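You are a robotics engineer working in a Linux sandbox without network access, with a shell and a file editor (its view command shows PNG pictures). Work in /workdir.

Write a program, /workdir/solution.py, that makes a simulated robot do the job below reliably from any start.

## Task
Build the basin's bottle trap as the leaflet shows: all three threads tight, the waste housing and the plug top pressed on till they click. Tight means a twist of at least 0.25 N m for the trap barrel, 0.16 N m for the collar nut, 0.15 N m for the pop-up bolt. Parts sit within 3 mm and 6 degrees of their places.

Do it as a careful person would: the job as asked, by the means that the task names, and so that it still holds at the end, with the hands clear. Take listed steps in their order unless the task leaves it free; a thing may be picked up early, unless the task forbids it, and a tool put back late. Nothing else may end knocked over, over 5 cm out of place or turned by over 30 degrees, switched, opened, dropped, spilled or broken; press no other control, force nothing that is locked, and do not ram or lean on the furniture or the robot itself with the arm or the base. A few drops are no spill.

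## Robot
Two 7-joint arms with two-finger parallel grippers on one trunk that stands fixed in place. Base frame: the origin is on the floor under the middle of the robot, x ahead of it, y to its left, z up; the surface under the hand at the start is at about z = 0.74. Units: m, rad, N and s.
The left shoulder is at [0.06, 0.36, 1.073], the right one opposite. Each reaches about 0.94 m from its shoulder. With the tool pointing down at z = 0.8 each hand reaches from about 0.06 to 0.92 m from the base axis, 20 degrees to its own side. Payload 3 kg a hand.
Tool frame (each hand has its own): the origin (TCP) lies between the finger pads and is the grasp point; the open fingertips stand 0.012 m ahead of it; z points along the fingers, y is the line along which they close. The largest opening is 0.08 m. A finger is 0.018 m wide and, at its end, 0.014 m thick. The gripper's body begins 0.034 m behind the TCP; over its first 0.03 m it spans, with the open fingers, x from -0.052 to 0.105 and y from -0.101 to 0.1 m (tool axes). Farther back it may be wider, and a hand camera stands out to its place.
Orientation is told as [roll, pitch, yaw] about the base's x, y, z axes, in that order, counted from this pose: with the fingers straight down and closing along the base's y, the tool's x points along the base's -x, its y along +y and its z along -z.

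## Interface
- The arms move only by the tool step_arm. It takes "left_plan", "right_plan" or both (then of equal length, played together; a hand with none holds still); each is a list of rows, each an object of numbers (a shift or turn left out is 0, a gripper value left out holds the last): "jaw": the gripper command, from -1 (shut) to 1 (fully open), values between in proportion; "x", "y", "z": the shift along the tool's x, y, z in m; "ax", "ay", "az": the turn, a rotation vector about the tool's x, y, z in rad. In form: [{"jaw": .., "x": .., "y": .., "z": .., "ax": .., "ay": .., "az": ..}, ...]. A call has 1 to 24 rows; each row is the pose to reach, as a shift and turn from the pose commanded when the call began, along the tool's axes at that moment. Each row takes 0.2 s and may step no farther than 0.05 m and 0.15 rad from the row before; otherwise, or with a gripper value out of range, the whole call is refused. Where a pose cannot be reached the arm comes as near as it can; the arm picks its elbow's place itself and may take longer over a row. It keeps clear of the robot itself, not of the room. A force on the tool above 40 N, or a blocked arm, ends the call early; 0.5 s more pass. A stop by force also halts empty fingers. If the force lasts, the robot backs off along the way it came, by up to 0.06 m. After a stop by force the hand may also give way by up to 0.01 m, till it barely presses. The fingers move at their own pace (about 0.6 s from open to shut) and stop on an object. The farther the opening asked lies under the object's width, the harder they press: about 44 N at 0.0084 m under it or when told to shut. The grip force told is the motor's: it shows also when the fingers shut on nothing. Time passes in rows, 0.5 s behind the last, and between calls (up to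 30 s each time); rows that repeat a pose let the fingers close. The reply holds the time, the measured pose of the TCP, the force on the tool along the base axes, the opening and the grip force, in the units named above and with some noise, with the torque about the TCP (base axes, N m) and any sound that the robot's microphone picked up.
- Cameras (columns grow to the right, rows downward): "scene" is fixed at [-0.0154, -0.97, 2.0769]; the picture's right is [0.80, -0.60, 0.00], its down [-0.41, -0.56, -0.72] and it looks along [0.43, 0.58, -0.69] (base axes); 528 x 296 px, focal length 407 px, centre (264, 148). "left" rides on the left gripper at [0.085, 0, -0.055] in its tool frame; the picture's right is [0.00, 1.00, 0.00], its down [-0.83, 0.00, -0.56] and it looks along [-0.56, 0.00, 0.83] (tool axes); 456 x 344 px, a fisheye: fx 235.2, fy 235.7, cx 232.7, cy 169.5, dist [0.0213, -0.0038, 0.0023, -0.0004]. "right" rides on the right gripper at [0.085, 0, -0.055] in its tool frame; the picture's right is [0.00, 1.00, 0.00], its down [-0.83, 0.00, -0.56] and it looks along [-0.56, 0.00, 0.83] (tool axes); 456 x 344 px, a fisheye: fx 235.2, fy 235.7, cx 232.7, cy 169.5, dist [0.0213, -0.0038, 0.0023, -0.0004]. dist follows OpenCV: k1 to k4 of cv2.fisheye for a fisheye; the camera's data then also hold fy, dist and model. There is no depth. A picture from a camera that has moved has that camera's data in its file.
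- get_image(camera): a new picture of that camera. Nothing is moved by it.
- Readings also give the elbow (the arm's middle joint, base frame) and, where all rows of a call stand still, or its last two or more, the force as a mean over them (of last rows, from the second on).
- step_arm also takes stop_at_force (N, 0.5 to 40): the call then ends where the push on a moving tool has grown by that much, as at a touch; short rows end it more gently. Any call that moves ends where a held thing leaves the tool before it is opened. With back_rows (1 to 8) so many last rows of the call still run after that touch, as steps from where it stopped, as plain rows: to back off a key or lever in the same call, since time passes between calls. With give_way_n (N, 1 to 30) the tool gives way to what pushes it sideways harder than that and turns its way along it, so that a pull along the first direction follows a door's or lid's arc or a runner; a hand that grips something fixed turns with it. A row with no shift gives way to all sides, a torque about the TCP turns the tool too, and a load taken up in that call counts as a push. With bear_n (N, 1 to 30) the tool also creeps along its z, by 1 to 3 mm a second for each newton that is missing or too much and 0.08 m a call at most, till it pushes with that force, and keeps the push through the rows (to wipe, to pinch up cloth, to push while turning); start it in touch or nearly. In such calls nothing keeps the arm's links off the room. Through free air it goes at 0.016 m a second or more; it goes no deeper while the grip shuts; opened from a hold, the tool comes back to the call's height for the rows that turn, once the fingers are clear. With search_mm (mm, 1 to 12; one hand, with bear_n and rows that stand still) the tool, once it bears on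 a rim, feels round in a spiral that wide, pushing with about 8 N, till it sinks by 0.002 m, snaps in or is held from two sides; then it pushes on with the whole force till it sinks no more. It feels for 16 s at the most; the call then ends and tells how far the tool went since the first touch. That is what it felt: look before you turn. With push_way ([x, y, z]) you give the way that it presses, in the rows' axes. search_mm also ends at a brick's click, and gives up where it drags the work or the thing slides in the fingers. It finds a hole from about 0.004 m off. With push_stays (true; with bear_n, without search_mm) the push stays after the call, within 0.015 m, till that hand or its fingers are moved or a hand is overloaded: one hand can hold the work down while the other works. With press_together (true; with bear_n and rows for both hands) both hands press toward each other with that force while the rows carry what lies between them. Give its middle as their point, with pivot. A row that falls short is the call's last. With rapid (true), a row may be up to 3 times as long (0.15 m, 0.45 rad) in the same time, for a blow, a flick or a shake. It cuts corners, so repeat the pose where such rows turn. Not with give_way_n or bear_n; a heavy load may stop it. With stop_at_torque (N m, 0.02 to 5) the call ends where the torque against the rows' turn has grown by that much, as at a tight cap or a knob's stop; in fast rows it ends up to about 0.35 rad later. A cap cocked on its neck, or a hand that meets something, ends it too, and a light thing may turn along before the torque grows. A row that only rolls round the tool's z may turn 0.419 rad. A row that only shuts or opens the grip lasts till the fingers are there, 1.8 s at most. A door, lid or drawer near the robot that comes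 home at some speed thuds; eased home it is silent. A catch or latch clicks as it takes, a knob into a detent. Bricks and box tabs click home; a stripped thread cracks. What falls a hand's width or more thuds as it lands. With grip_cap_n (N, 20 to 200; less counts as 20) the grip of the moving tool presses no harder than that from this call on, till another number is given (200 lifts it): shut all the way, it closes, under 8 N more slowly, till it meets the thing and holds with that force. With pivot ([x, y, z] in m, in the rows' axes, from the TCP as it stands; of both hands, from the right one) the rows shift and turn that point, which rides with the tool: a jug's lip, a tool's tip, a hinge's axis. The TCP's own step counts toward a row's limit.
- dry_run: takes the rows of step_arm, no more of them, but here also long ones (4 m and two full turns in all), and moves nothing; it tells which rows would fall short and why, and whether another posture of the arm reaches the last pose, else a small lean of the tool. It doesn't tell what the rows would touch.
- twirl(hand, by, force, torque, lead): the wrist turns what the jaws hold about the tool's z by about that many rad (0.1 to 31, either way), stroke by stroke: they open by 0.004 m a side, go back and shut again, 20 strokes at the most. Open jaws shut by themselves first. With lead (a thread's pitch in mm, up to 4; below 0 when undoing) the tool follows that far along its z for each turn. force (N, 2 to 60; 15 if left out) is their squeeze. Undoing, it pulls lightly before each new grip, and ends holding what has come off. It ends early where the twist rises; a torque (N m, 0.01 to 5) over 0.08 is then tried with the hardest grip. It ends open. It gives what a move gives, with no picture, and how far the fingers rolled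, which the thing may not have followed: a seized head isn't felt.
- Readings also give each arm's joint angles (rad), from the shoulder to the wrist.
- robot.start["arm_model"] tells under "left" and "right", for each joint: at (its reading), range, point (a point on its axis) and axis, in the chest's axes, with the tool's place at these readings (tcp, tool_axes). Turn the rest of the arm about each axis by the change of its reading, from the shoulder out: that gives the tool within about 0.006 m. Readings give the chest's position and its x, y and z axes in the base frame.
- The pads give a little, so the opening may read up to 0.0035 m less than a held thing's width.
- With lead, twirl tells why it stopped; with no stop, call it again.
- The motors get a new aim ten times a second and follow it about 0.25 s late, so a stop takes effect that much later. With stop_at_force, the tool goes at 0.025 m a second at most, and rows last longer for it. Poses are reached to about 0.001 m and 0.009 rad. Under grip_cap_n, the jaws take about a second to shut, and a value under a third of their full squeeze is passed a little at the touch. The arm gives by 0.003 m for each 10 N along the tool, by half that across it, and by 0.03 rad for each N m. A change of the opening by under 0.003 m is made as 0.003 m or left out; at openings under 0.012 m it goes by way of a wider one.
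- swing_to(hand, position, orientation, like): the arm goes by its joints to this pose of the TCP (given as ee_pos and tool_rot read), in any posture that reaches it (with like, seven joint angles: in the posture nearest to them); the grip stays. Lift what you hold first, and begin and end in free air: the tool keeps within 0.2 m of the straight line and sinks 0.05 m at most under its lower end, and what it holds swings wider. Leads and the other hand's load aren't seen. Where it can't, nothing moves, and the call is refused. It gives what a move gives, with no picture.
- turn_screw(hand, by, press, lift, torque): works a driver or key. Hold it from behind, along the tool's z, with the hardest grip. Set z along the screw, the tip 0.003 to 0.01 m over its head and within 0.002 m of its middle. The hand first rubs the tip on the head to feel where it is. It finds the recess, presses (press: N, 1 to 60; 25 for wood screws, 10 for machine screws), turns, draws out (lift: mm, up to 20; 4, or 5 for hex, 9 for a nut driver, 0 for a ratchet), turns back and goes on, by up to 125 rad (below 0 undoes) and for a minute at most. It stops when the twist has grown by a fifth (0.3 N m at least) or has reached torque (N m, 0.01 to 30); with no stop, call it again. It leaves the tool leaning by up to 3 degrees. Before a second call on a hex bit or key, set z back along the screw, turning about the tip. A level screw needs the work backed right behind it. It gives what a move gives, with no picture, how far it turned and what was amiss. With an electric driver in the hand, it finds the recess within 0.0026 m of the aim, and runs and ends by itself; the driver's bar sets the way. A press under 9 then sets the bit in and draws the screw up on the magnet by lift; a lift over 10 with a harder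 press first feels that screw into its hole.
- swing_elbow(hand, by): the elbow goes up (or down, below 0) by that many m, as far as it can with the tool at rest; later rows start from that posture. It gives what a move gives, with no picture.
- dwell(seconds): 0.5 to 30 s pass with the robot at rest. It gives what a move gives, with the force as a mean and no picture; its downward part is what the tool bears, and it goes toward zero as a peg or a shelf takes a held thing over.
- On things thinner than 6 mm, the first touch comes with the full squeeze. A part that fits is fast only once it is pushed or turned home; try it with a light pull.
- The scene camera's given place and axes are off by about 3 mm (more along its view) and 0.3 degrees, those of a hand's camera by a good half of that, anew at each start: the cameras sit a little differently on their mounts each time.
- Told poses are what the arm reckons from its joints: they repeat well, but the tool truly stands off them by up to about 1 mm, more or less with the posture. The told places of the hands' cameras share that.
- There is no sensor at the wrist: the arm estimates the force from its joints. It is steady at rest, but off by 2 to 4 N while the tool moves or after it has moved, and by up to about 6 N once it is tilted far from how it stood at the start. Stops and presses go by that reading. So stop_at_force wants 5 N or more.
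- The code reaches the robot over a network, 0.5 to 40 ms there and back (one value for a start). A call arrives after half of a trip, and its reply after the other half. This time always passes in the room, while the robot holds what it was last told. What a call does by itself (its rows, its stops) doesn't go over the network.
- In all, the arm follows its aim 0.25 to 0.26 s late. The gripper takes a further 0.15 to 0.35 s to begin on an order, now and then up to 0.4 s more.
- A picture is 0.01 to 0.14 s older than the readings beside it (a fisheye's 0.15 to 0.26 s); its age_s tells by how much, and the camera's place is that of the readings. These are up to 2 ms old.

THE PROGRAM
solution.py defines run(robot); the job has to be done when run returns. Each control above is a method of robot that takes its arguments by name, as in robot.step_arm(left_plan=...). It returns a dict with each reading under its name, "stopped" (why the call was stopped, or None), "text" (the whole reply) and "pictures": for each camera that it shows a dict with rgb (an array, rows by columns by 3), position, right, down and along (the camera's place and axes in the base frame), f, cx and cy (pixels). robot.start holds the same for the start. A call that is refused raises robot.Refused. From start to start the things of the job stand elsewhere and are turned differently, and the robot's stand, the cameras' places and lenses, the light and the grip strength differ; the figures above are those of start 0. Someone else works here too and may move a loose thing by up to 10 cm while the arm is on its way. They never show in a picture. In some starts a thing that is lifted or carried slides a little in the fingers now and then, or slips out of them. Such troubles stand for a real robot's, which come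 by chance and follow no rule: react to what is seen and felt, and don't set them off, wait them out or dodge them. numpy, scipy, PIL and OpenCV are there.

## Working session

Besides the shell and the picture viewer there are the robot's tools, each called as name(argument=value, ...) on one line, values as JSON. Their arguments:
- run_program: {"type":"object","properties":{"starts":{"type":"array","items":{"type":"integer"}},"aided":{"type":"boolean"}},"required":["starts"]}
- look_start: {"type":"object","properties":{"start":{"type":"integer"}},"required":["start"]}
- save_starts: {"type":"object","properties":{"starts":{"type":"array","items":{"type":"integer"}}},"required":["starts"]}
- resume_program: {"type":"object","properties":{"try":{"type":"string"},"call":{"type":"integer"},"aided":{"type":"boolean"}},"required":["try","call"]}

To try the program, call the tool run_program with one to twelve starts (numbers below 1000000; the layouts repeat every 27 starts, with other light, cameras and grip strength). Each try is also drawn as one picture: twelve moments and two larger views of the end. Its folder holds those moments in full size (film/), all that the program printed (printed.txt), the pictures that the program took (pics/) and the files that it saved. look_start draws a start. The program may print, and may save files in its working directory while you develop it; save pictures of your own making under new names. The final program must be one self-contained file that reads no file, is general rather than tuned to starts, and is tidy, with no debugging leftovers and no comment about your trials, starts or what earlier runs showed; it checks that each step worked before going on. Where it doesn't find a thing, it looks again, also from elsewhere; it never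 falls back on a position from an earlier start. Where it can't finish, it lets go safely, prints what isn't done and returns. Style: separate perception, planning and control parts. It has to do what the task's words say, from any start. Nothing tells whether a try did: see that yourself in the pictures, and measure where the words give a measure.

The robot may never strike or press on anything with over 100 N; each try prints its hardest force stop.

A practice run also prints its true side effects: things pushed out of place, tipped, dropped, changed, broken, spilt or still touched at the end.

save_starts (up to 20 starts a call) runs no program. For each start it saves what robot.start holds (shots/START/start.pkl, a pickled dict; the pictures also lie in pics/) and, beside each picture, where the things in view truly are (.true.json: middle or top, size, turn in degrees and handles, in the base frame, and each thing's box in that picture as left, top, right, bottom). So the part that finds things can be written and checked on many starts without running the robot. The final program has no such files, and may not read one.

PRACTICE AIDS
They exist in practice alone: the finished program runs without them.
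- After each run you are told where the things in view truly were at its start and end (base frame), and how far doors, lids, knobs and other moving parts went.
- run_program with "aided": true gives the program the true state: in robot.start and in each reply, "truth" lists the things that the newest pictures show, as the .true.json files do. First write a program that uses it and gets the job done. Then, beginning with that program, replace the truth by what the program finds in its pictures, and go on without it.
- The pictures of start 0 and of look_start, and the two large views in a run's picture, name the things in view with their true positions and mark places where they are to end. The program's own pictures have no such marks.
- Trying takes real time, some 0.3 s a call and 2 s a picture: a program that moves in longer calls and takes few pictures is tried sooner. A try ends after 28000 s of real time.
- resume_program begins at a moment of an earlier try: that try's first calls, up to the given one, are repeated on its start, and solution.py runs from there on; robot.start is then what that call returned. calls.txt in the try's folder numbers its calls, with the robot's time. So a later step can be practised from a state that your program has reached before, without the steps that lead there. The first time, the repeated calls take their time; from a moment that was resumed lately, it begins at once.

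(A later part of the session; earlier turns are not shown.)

```bash
cd /workdir; wc -l src/*; ls runs | tail -20; cat mk.py; cat lg.sh; cat ed.py
```

```text
   255 src/10_geometry.py
   224 src/20_shapes.py
   488 src/30_perception.py
   591 src/40_planning.py
   423 src/50_control.py
   683 src/60_job.py
  2664 total
040_start15
040_start17
040_start2
040_start20
040_start22
040_start24
040_start25
040_start26
040_start4
040_start8
041_start25
042_start25
043_start25
044_start25
045_start25
046_start25
047_start25
048_start25
049_start25
050_start20
import sys,glob
src=''.join(open(f).read() for f in sorted(glob.glob('/workdir/src/*.py')))
if sys.argv[1]=='dev':
    res=sys.argv[2] if len(sys.argv)>2 and sys.argv[2]!='-' else None
    src+=f'\nRESUME={res!r}\n'+open('/workdir/devtail.py').read()
    if len(sys.argv)>3: src+='\n'+open(sys.argv[3]).read()
open('/workdir/solution.py','w').write(src); compile(src,'s','exec')
#!/bin/bash
# lg.sh run from to [width]
awk -v a=$2 -v b=$3 '$1>=a && $1<=b || $1!~/^[0-9]+$/' /workdir/runs/$1/log.txt | sed -E 's/ +/ /g; s/\(v[0-9 v]+\)//; s/ \. / /' | cut -c1-${4:-190}
import sys
def sub(f,a,b,n=1):
    import glob
    p=glob.glob(f'/workdir/src/{f}*.py')[0] if not f.endswith('.py') else '/workdir/'+f
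    s=open(p).read()
    assert s.count(a)>=1,(f,a[:60],'missing')
    assert n==0 or s.count(a)==n,(f,a[:60],s.count(a))
    open(p,'w').write(s.replace(a,b))
```

```bash
cd /workdir; cat src/30_perception.py
```

```text
# ======================================================================
# Perception
# ======================================================================

SURE, DOUBTFUL = 0.56, 0.36
# The trap's own rims bear out some parts even where they are missing; these need a higher score there.
SEEN_ON_TRAP = {"tube": 0.5, "nut": 0.44, "housing": 0.45, "flange": 0.58, "plug": 0.48}
TINTED = ("green", "blue", "red", "brass")
STILL = np.zeros((1, 3))
# How far a fit may shift and turn a thing: a loose one, one on its floor, one that rests level there,
# one on the trap, and one on the trap whose height is known.
FREE = (0.004, 0.004, 0.004, 0.15, 0.15, 0.15)
GROUNDED = (0.004, 0.004, 0.0002, 0.05, 0.05, 0.15)
FLAT = (0.004, 0.004, 0.0002, 0.002, 0.002, 0.15)
ON_TRAP = (0.002, 0.002, 0.002, 0.015, 0.015, 0.1)
AT_HEIGHT = (0.002, 0.002, 0.0003, 0.01, 0.01, 0.1)


class View:
    """A hand camera's picture with the camera's model and the hand's pose."""

    BINS = 12

    def __init__(self, picture, hand, tool, opening, mounts):
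        self.hand, self.tool, self.opening, self.mounts = hand, tool, opening, mounts
        u, _, v = np.linalg.svd(np.array([picture["right"], picture["down"], picture["along"]], float).T)
        self.told = Pose(picture["position"], u @ v)
        self.focal = np.array([picture["f"], picture.get("fy", picture["f"])])
        self.centre = np.array([picture["cx"], picture["cy"]])
        self.distortion = np.r_[picture["dist"][::-1], 1.0]
        image = cv2.GaussianBlur(np.asarray(picture["rgb"], np.float32), (0, 0), 0.6)
        self.size = image.shape[:2]
        self.open_to = self._sight_range()
        sample = image[self.open_to > 1][::5] + 10
        image /= np.median(sample / sample.mean(axis=1, keepdims=True), axis=0)
        red, green, blue = np.moveaxis(image, 2, 0)
        self.light = (red + green + blue) / 3
        self.warm, self.leafy = (red - blue) / (3 * self.light + 30), (green - (red + blue) / 2) / (3 * self.light + 30)
        self._kept = {}

    @property
    def camera(self):
        return self.told @ self.mounts[self.hand]

    def seen_from(self, frame):
        """The same view in another frame."""
        view = copy.copy(self)
        view.told, view.tool = frame.inverse() @ self.told, frame.inverse() @ self.tool
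        return view

    def project(self, points):
        p = self.camera.local(points)
        aside = np.sqrt(p[..., 0] ** 2 + p[..., 1] ** 2) + 1e-12
        angle = np.minimum(np.arctan2(aside, p[..., 2]), 1.6)
        scale = angle * np.polyval(self.distortion, angle * angle) / aside
        return p[..., :2] * scale[..., None] * self.focal + self.centre

    def slopes(self, points):
        """How the pixels move with the points: one 3 by 2 matrix a point."""
        return (self.project(points[:, None] + 1e-5 * np.eye(3)) - self.project(points)[:, None]) / 1e-5

    def _sight_range(self):
        """For each pixel, how far the view is free of the hand itself."""
        free = np.full(self.size, 9.0, np.float32)
        half = self.opening / 2
        blocks = [[(-0.01, 0.019, y, y + 0.021, -0.06, -0.035)] for y in np.arange(-0.105, 0.1, 0.021)]
        for side in (-1, 1):
            pad = (-0.009, 0.009, side * half, side * (half + 0.013), -0.007, 0.012)
            knuckle = (-0.008, 0.008, side * (half + 0.005), side * (half + 0.016), -0.012, -0.005)
            root = (-0.008, 0.008, side * (half + 0.016), side * (half + 0.03), -0.04, -0.028)
            blocks += [[pad], [knuckle, root]]
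        for boxes in blocks:
            corners = self.tool(np.array([(x, y, z) for b in boxes for x in b[:2] for y in b[2:4] for z in b[4:]]))
            hull = cv2.convexHull(np.rint(self.project(corners)).astype(np.int32))
            cv2.fillConvexPoly(free, hull, float(np.linalg.norm(corners - self.camera.t, axis=1).min()))
        v, u = np.indices(self.size)
        free[np.hypot((u - self.centre[0]) / self.focal[0], (v - self.centre[1]) / self.focal[1]) > 1.1] = 0
        free[[0, -1]], free[:, [0, -1]] = 0, 0
        return cv2.erode(free, np.ones((5, 5), np.uint8))

    def spots(self, points):
        """The flat index of each point's pixel, and whether the camera sees that far there."""
        pixels = (self.project(points) + 0.5).astype(np.int32)
        index = pixels[..., 1].clip(0, self.size[0] - 1) * self.size[1] + pixels[..., 0].clip(0, self.size[1] - 1)
        ray = points - self.camera.t
        return index, self.open_to.take(index) ** 2 > np.einsum("...i,...i", ray, ray)

    def shows(self, points):
        return self.spots(points)[1]

    def _keep(self, key, make):
        if key not in self._kept:
            self._kept[key] = make()
        return self._kept[key]

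    def features(self, tinted):
        """The picture's channels, weighted for a thing that stands out by its hue or by its brightness."""
        weights = (0.25, 150, 150) if tinted else (1, 60, 60)
        return self._keep(("features", tinted),
                          lambda: np.dstack([self.light, self.warm, self.leafy]) * np.float32(weights))

    def edge_maps(self, tinted):
        """How much each pixel's neighbourhood looks like an edge, for each direction of the edge's normal."""
        def make():
            gx, gy = (cv2.Sobel(self.features(tinted), cv2.CV_32F, *order) / 8 for order in ((1, 0), (0, 1)))
            xx, xy, yy = (gx * gx).sum(axis=2), (gx * gy).sum(axis=2), (gy * gy).sum(axis=2)
            strength, angle = np.sqrt(xx + yy), 0.5 * np.arctan2(2 * xy, xx - yy)
            v, u = np.indices(self.size, np.float32)
            sure = np.clip((strength - 1.5) / (8 if tinted else 5), 0, 1)
            for side in (-1, 1):
                sure *= strength >= cv2.remap(strength, u + side * np.cos(angle), v + side * np.sin(angle),
                                              cv2.INTER_LINEAR)
            layers = [sure * np.maximum(np.cos(2 * angle - 2 * np.pi * k / self.BINS), 0) ** 3
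                      for k in range(self.BINS)]
            maps = np.array([cv2.GaussianBlur(cv2.dilate(layer, np.ones((3, 3))), (0, 0), 0.8) for layer in layers])
            return (maps - 0.7 * np.roll(maps, self.BINS // 2, axis=0)).astype(np.float16)
        return self._keep(("edges", tinted), make)

    def colour_map(self, colour):
        """Which pixels may belong to a thing of this colour."""
        def make():
            warm, leafy = self.warm, self.leafy
            neutral = (np.abs(warm) < 0.09) & (np.abs(leafy) < 0.035)
            return {"green": leafy > 0.06, "blue": warm < -0.12, "red": (leafy < -0.05) & (warm > 0.06),
                    "brass": (warm > 0.13) & (leafy > 0.005), "wood": (warm > 0.08) & (np.abs(leafy) < 0.035),
                    "white": neutral & (self.light > 115), "black": self.light < 70, "neutral": neutral}[colour]
        return self._keep(colour, make)

    def find_edges(self, pixels, normals, reach, tinted):
        """The offset of the likeliest edge along each normal and how clear it is."""
        offsets = np.arange(-reach - 1, reach + 1.01, 0.5)
        along = normals[:, ::-1] * (1, -1)
        profile = 0
        for aside in (-1, 0, 1):
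            at = (pixels + aside * along)[:, None] + offsets[:, None] * normals[:, None]
            profile += cv2.remap(self.features(tinted), at.astype(np.float32), None, cv2.INTER_CUBIC) / 3
        slope = np.linalg.norm(profile[:, 2:] - profile[:, :-2], axis=2)
        low, mid, high = slope[:, :-2], slope[:, 1:-1], slope[:, 2:]
        offsets = offsets[2:-2]
        merit = ((mid >= low) & (mid > high)) * np.sqrt(mid) * np.exp(-0.7 * (offsets / reach) ** 2)
        n, best = np.arange(len(pixels)), merit.argmax(axis=1)
        low, mid, high = low[n, best], mid[n, best], high[n, best]
        fine = 0.25 * (high - low) / np.maximum(2 * mid - low - high, 1e-3)
        return offsets[best] + np.clip(fine, -0.5, 0.5), (merit[n, best] > 0) * np.clip((mid - 1.5) / 8, 0, 1)


class Contour:
    """The edges of a thing that a view should show."""

    def __init__(self, view, name, pose, others=(), spacing=3.0, clipped=True):
        shape, eye = SHAPES[name], view.camera.t
        distance = np.linalg.norm(pose(shape.middle) - eye)
        stride = max(1, int(round(spacing * distance / view.focal[0] / Lathe.STEP)))
        points, tangents, weights, places = shape.edges(pose.local(eye), stride)
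        points, tangents = pose(points), tangents @ pose.R.T
        seen = view.shows(points) if clipped else np.ones(len(points), bool)
        for other, place in others:
            if other != name:
                seen &= ~SHAPES[other].hides(place.local(points), place.local(eye))
        self.points, self.places, self.tinted = points[seen], places[seen], shape.colour in TINTED
        self.pixels, self.slopes = view.project(self.points), view.slopes(self.points)
        along = np.einsum("ni,nij->nj", tangents[seen], self.slopes)
        self.weights = weights[seen] * np.minimum(np.linalg.norm(along, axis=1) * distance / view.focal[0], 1)
        self.normals = unit(along[:, ::-1] * (1, -1))
        angles = np.arctan2(self.normals[:, 1], self.normals[:, 0])
        self.layers = np.rint(angles / np.pi * View.BINS).astype(int) % View.BINS * view.open_to.size


def fit(things, views, spreads, others=(), reaches=(4, 3, 2, 1.5, 1.5), calibrate=False):
    """Moves the things' poses, and with calibrate the cameras' mounts, till their edges meet the pictures'.

    spreads holds, for each thing, how far its shift and turn may lie off the first guess, by base axes.
    Returns the new poses and, for each thing, the share of its edges that were found.
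    """
    names, poses, mounts = list(things), dict(things), views[0].mounts
    size, first_mount = 6 * (len(names) + len(HANDS)), 6 * len(names)
    mount_spread = [0.002, 0.002, 0.003, 0.003, 0.003, 0.003] if calibrate else [1e-9] * 6
    stiffness = np.r_[np.concatenate([spreads[n] for n in names]), np.tile(mount_spread, len(HANDS))] ** -2.0
    drift = np.zeros(size)
    if calibrate:
        drift[first_mount:] = np.concatenate([np.r_[mounts[h].t, turn_of(mounts[h].R)] for h in HANDS])
    for reach in reaches:
        blocks = []
        for k, name in enumerate(names):
            middle = poses[name](SHAPES[name].middle)
            for view in views:
                contour = Contour(view, name, poses[name], [*poses.items(), *others])
                if len(contour.points) < 6:
                    continue
                offset, clear = view.find_edges(contour.pixels, contour.normals, reach, name == "bolt")
                push = np.einsum("nij,nj->ni", contour.slopes, contour.normals)
                row, camera, m = np.zeros((len(push), size)), view.camera, first_mount + 6 * HANDS.index(view.hand)
                row[:, 6 * k:6 * k + 6] = np.c_[push, np.cross(contour.points - middle, push)]
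                row[:, m:m + 6] = -np.c_[push @ camera.R, np.cross(contour.points - camera.t, push) @ camera.R]
                blocks.append((row, offset, contour.weights * clear, contour.weights, np.full(len(push), k)))
        if not blocks:
            return poses, dict.fromkeys(names, 0.0)
        rows, offsets, weights, wanted, owners = (np.concatenate(column) for column in zip(*blocks))
        step = np.zeros(size)
        for width in (reach, reach / 2, reach / 3, reach / 3):
            trust = weights / (1 + ((offsets - rows @ step) / width) ** 2) ** 2
            step = np.linalg.solve((rows.T * trust) @ rows + np.diag(stiffness),
                                   rows.T @ (trust * offsets) - stiffness * drift)
        drift += step
        for name, change in zip(names, step.reshape(-1, 6)):
            poses[name] = poses[name].turned(change[3:], poses[name](SHAPES[name].middle)).shifted(change[:3])
        if calibrate:
            for hand, change in zip(HANDS, step[first_mount:].reshape(-1, 6)):
                mounts[hand] = mounts[hand] @ Pose(change[:3], turn(change[3:]))
    met = np.minimum(2 * weights, wanted) * np.exp(-0.5 * ((offsets - rows @ step) / 0.7) ** 2)
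    return poses, {n: met[owners == k].sum() / (wanted[owners == k].sum() + 3) for k, n in enumerate(names)}


def colour_share(name, pose, views, shifts=STILL, others=()):
    """For each shift of the pose, the share of the thing's skin in view that has its colour."""
    shape, matching, in_view = SHAPES[name], 0, 1
    for view in views:
        eye = view.camera.t
        points = shape.skin[(unit(pose.local(eye) - shape.skin) * shape.normals).sum(axis=1) > 0.4]
        points = pose(points[np.linspace(0, len(points) - 1, 48 if others else 24).astype(int)])
        for thing, place in ((name, pose), *others):
            points = points[~SHAPES[thing].hides(place.local(points), place.local(eye))]
        index, seen = view.spots(points + shifts[:, None])
        matching += (seen & view.colour_map(shape.colour).take(index)).sum(axis=1)
        in_view += seen.sum(axis=1)
    return matching / in_view


def edge_score(name, pose, views, shifts=STILL, turns=STILL, others=(), spacing=3.0):
    """How well the pictures' edges bear out the pose, for each small turn (rows) and each shift (columns)."""
    middle, turns = pose(SHAPES[name].middle), Rotation.from_rotvec(turns).as_matrix()
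    found, sought, whole = 0, 0, 1e-9
    for view in views:
        contour = Contour(view, name, pose, others, spacing, clipped=False)
        turned = np.einsum("kij,nj->kni", turns, contour.points - middle) + middle
        index, seen = view.spots(turned[:, None] + shifts[:, None])
        found += (seen * view.edge_maps(contour.tinted).take(index + contour.layers)) @ contour.weights
        sought, whole = sought + seen @ contour.weights, max(whole, contour.weights.sum())
    return found / (sought + 0.15 * whole)


def colour_factor(share):
    return np.clip(share / 0.4 - 0.4, 0, 1)


def lattice(steps, counts):
    """Vectors that are sums of whole multiples of the steps, up to the counts either way."""
    multiples = np.stack(np.meshgrid(*[np.arange(-n, n + 1) for n in counts]), axis=-1)
    return multiples.reshape(-1, len(counts)) @ np.array(steps)


def sharpen(name, pose, views, others, shift, twist):
    """Tries poses round a guess, twice and finer the second time; shift and twist are the first steps."""
    for scale, spacing in ((1.0, 7.0), (0.4, 5.0)):
        turns = lattice(pose.R.T * twist * scale, (2, 2, 0) if SHAPES[name].round else (2, 1, 1))
        shifts = lattice(np.eye(3) * shift * scale, (3, 3, 2) if scale == 1 else (2, 2, 2))
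        score = edge_score(name, pose, views, shifts, turns, others, spacing)
        score *= 1 - 0.01 * np.linalg.norm(turns, axis=1)[:, None] / twist
        k, m = np.unravel_index(score.argmax(), score.shape)
        pose = pose.turned(turns[k], pose(SHAPES[name].middle)).shifted(shifts[m])
    return pose


def settle(name, guess, views, others, spread=FREE, known=False):
    """Fits one thing from a guess. Returns how well the pictures bear the result out, and the pose.

    The colour counts less for a thing that is known to be there, since the hand may shade it.
    """
    poses, met = fit({name: guess}, views, {name: spread}, others, (3, 2.5, 2, 1.5, 1.5))
    pose = poses[name]
    edges = max(edge_score(name, pose, views, others=others)[0, 0], 0)
    colour = max(colour_factor(colour_share(name, pose, views)[0]), 0.7 * known)
    if SHAPES[name].round:
        pose = Pose(pose.t, axes_from(pose.axis, guess.R[:, 0]))
    return float(np.sqrt(met[name] * edges * colour)), pose


def refit(name, guess, views, world):
    """Fits a loose part near where it was last seen, and sets it on its floor if the pictures allow that."""
    shape, others = SHAPES[name], world.others(name)
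    starts = (guess, sharpen(name, guess, views, others, 0.002, 0.06))
    score, pose = max((settle(name, start, views, others, known=True) for start in starts), key=lambda found: found[0])
    middle, level = pose(shape.middle), nearest_rest(name, pose)
    sight = sum(unit(middle - view.camera.t) for view in views)
    choices = [(level, FLAT)] * int(shape.round and pose.gap(Pose(R=level))[1] < 0.2) + [(pose.R, GROUNDED)]
    for R, spread in choices:
        rest = Pose(middle - R @ shape.middle, R)
        lift = (world.floor(rest(shape.skin), -0.002) - rest(shape.skin)[:, 2]).max()
        if -0.006 < lift < 0.012:
            found = settle(name, rest.shifted(lift * sight / min(sight[2], -0.5)), views, others, spread, known=True)
            if found[0] > (0.75 if lift > 0.002 else 0.9) * score:
                return found
    return score, pose


def either_way_up(name, score, pose, views, world):
    """A fitted pose or the one end for end, whichever explains more of the pictures' edges."""
    def merit(found):
        return found[0] * sum(Contour(view, name, found[1]).weights.sum() for view in views) ** 0.3

    return max((score, pose), refit(name, end_for_end(name, pose), views, world), key=merit)[1]


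def fit_held(name, guess, views):
    """Fits a held part near the guess. The first view is the holding hand's; poses are in that tool's frame."""
    views, across = [view.seen_from(views[0].tool) for view in views], 0.001 if name in RINGS else 0.0004
    score, pose = settle(name, guess, views, (), (0.0007, across, 0.0007, 10 * across, 0.03, 0.008), known=True)
    return score, guess.toward(pose, 0.5)


def fit_slid(name, guess, views):
    """Fits a held part that may have slid and swung between the pads; views and poses are as in fit_held."""
    views, across = [view.seen_from(views[0].tool) for view in views], 0.001 if name in RINGS else 0.0004
    shifts = lattice([0.001 * X, 0.001 * Z], (16, 11)) + 0.008 * Z
    shifts = shifts[np.linalg.norm(shifts, axis=1) < 0.019]
    swung = [guess.turned(angle * Y, PAD_CENTRE * Z) for angle in np.arange(-0.7, 0.71, 0.05)]
    scores = np.array([edge_score(name, pose, views, shifts)[0] for pose in swung])
    k, m = np.unravel_index(scores.argmax(), scores.shape)
    spread = (0.002, across, 0.002, 10 * across, 0.05, 0.008)
    return settle(name, swung[k].shifted(shifts[m]), views, (), spread, known=True)


def fit_on_trap(name, views, world):
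    """Fits a part that should sit on the trap's axis, at any height that it may have there and turned any way."""
    step, others, seat = STEPS[name], world.others(name), world.place_for(name, STEPS[name].seat)
    name = "stem" if name == "sieve" else name
    shifts = lattice([0.001 * X, 0.001 * Y, Z], (2, 2, 0))
    shifts = np.concatenate([shifts + z * Z for z in np.arange(0, step.entry - step.seat + 0.003, 0.0015)])
    guesses = [seat] if SHAPES[name].round else spun(seat, np.arange(0, 2 * np.pi, 0.07))
    scores = np.array([edge_score(name, guess, views, shifts, others=others)[0] for guess in guesses])
    k, m = np.unravel_index(scores.argmax(), scores.shape)
    starts = [guesses[k], guesses[k].shifted(shifts[m])]
    best = max((settle(name, start, views, others, ON_TRAP, known=True) for start in starts), key=lambda found: found[0])
    if best[0] < SURE:
        for start in (starts[1], starts[1].at_height(BOARD_Z + step.entry)):
            askew = settle(name, sharpen(name, start, views, others, 0.003, 0.16), views, others, known=True)
            if askew[0] > 1.25 * best[0]:
                best = askew
    return best[0] * (colour_share(name, best[1], views, others=others)[0] > 0.35), best[1]


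def fit_lean(views, world):
    """The turn about its foot by which the trap, believed to stand upright, leans in the holder."""
    leans = lattice([0.015 * X, 0.015 * Y], (10, 10))
    scores = [sum(edge_score(name, world.things[name].turned(lean, world.board.t), views)[0, 0]
                  for name in world.built if name in ("barrel", "nut", "housing")) for lean in leans]
    return leans[np.argmax(scores)]


def thread_ripple(pose, view):
    """How strongly the picture ripples with the pitch of the bolt's thread at the bolt's foot."""
    heights = np.arange(0.002, 0.0105, 0.0001)
    bearings = azimuth(pose.local(view.camera.t)) + np.linspace(-0.9, 0.9, 13)
    points = pose(np.array([[0.004 * heading(b) + z * Z for z in heights] for b in bearings]))
    seen = view.shows(points) & ~SHAPES["bolt"].hides(pose.local(points).reshape(-1, 3),
                                                      pose.local(view.camera.t)).reshape(points.shape[:2])
    if seen.mean() < 0.5:
        return np.nan
    light = np.log(cv2.remap(view.light, view.project(points).astype(np.float32), None, cv2.INTER_CUBIC).clip(0) + 20)
    light -= cv2.blur(light, (int(round(THREADS["bolt"].pitch / 0.0001)) | 1, 1))
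    weights = seen * np.hanning(len(heights))
    waves = np.exp(2j * np.pi * np.outer(heights, np.linspace(0.92, 1.08, 5)) / THREADS["bolt"].pitch)
    lines = (light * weights) @ waves / weights.sum()
    return 100 * max(np.abs(np.exp(1j * lag * bearings) @ lines).max() for lag in np.arange(-3, 3.1, 0.5))


def best_views(views, point, count):
    """The nearest of the views that have the point in their picture."""
    near = [v for v in views if between(unit(point - v.camera.t), v.camera.axis) < 1.0]
    return sorted(near, key=lambda v: np.linalg.norm(point - v.camera.t) + 0.1 * (not v.shows(point)))[:count]


def resting_poses(name, tilt):
    """The thing's poses on a floor at height 0 with its middle over the origin, for a tilt in degrees."""
    shape, level = SHAPES[name], tilt in (0, 180)
    rolls = (0,) if shape.round or level else (np.pi / 2 - 0.19, 0.19 - np.pi / 2)
    for yaw in np.linspace(0, 2 * np.pi, 1 if shape.round and level else 24, endpoint=False):
        for roll in rolls:
            R = turn(yaw * Z) @ turn(np.radians(tilt) * Y) @ turn(roll * Z)
            middle = R @ shape.middle
            yield Pose([-middle[0], -middle[1], -(shape.skin @ R[2]).min()], R)


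def nearest_rest(name, pose):
    """The axes nearest to the pose's with which a part stands or lies on a level floor."""
    up = pose.R[2]
    ups = [rest.R[2] for tilt in set(RESTS[name]) & {0, 90, 180} for rest in resting_poses(name, tilt)]
    if SHAPES[name].round:
        ups = [np.hypot(u[0], u[1]) * heading(azimuth(up)) + u[2] * Z for u in ups]
    best = max(ups, key=lambda u: u @ up)
    return pose.R @ turn(unit(np.cross(best, up)) * between(best, up))


def is_possible(name, pose, world):
    """Whether a thing could rest so: on the floor, and not within another."""
    skin = pose(SHAPES[name].skin)
    above, near = skin[:, 2] - world.floor(skin, -0.004), skin[:, 2] - world.floor(skin, 0.004)
    if above.min() < -0.006 or near.min() > 0.012:
        return False
    return all((SHAPES[other].distance(place.local(skin)) < -0.001).mean() < 0.03
               for other, place in world.others(name))


def patches(name, rest, views, world, low, high):
    """Splits the bounds into patches: a centre, its views and the shifts from it at which the colour fits.

    Patches with much of the thing's colour on the board come first.
    """
    counts = np.ceil((high - low) / 0.11).astype(int)
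    size, found = (high - low) / counts, []
    step = 0.003 if SHAPES[name].round and abs(rest.axis[2]) > 0.99 else 0.005
    grid = lattice([step * X, step * Y], (size / 2 / step + 1).astype(int))
    for index in np.ndindex(*counts):
        centre = np.r_[low + (np.array(index) + 0.5) * size, BOARD_Z]
        near = best_views(views, centre, 3)
        if near:
            shifts = grid + (world.floor(centre + grid) - BOARD_Z)[:, None] * Z
            share = colour_share(name, rest.shifted(centre), near, shifts) * (world.credit(centre + shifts) > 0)
            for other, _ in world.others(name):
                share *= np.linalg.norm((centre + shifts - world.middle(other))[:, :2], axis=1) > 0.022
            if share.max() > 0.22:
                hope = (share ** 4 * np.where(shifts[:, 2] < -0.004, 0.02, 1)).sum()
                found.append((hope, centre, near, shifts[share > 0.22]))
    return [patch[1:] for patch in sorted(found, key=lambda patch: -patch[0])]


def guesses_in(name, rests, patch):
    """The likeliest poses in a patch, with their scores."""
    centre, near, shifts = patch
    found = []
    for rest in rests:
        pose = rest.shifted(centre)
        score = edge_score(name, pose, near, shifts, spacing=5.0)[0] * colour_factor(colour_share(name, pose, near, shifts))
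        for _ in range(2):
            best = score.argmax()
            found.append((score[best], pose.shifted(shifts[best])))
            score = score * (np.linalg.norm(shifts - shifts[best], axis=1) > 0.015)
    return sorted(found, key=lambda guess: -guess[0])[:4]


def search(name, views, world, low, high, tilts=None, refuted=lambda pose: False):
    """Looks for a thing that rests with its middle within the bounds. Returns the best score and pose."""
    best, others = (0.0, None), world.others(name)
    for tilt in tilts or RESTS[name]:
        rests = list(resting_poses(name, tilt))
        todo, guesses = patches(name, rests[0], views, world, low, high), []
        while todo:
            count = len(todo) if len(rests) == 1 else 1 if best[0] == 0 and len(todo) > 12 else 3
            guesses += [guess for patch in todo[:count] for guess in guesses_in(name, rests, patch)]
            todo, guesses = todo[count:], sorted(guesses, key=lambda guess: -guess[0])
            for _ in range(6 if len(rests) == 1 or not todo else 2):
                if not guesses or guesses[0][0] < max(0.07, 0.25 * best[0]):
                    break
                guess = guesses.pop(0)[1]
                near = best_views(views, guess(SHAPES[name].middle), 4)
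                score, pose = settle(name, sharpen(name, guess, near[:3], others, 0.003, 0.16), near, others)
                in_view = max((view.shows(pose(SHAPES[name].skin)).mean() for view in near), default=0)
                score *= min(1.5 * in_view, 1) * float(world.credit(pose(SHAPES[name].middle)))
                if score > best[0] and is_possible(name, pose, world) and not refuted(pose):
                    best = (score, pose)
            if best[0] > SURE:
                return best
    return best


def find_board(views, low, high):
    """The board's pose, from the holder in its middle and its outline; None if it isn't seen."""
    for name in ("holder with base", "holder"):
        score, holder = search(name, views, World(), low, high, (0,))
        if score > 0.27:
            break
    else:
        return None
    guesses = [Pose([*holder.t[:2], BOARD_Z], turn(yaw * Z)) for yaw in np.arange(-0.6, 0.6, 0.008)]
    board = max(guesses, key=lambda guess: edge_score("board", guess, views)[0, 0])
    board = fit({"board": board}, views, {"board": [0.002, 0.002, 1e-6, 1e-6, 1e-6, 0.02]})[0]["board"]
    return Pose([*holder.t[:2], BOARD_Z], board.R)


def calibrate(views, world):
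    """Corrects the cameras' mounts, and the world's things with them, from views of them from many sides."""
    spreads = {name: FLAT if name in ("holder", "base") else FREE for name in world.things}
    things = {name: pose for name, pose in world.things.items() if name not in ("peg", "socket")}
    things = fit(things, views, spreads, reaches=(6, 5, 4, 3, 2, 1.5), calibrate=True)[0]
    world.things.update(things)
    world.set_board(Pose(things["holder"].t, world.board.R).at_height(BOARD_Z))
```

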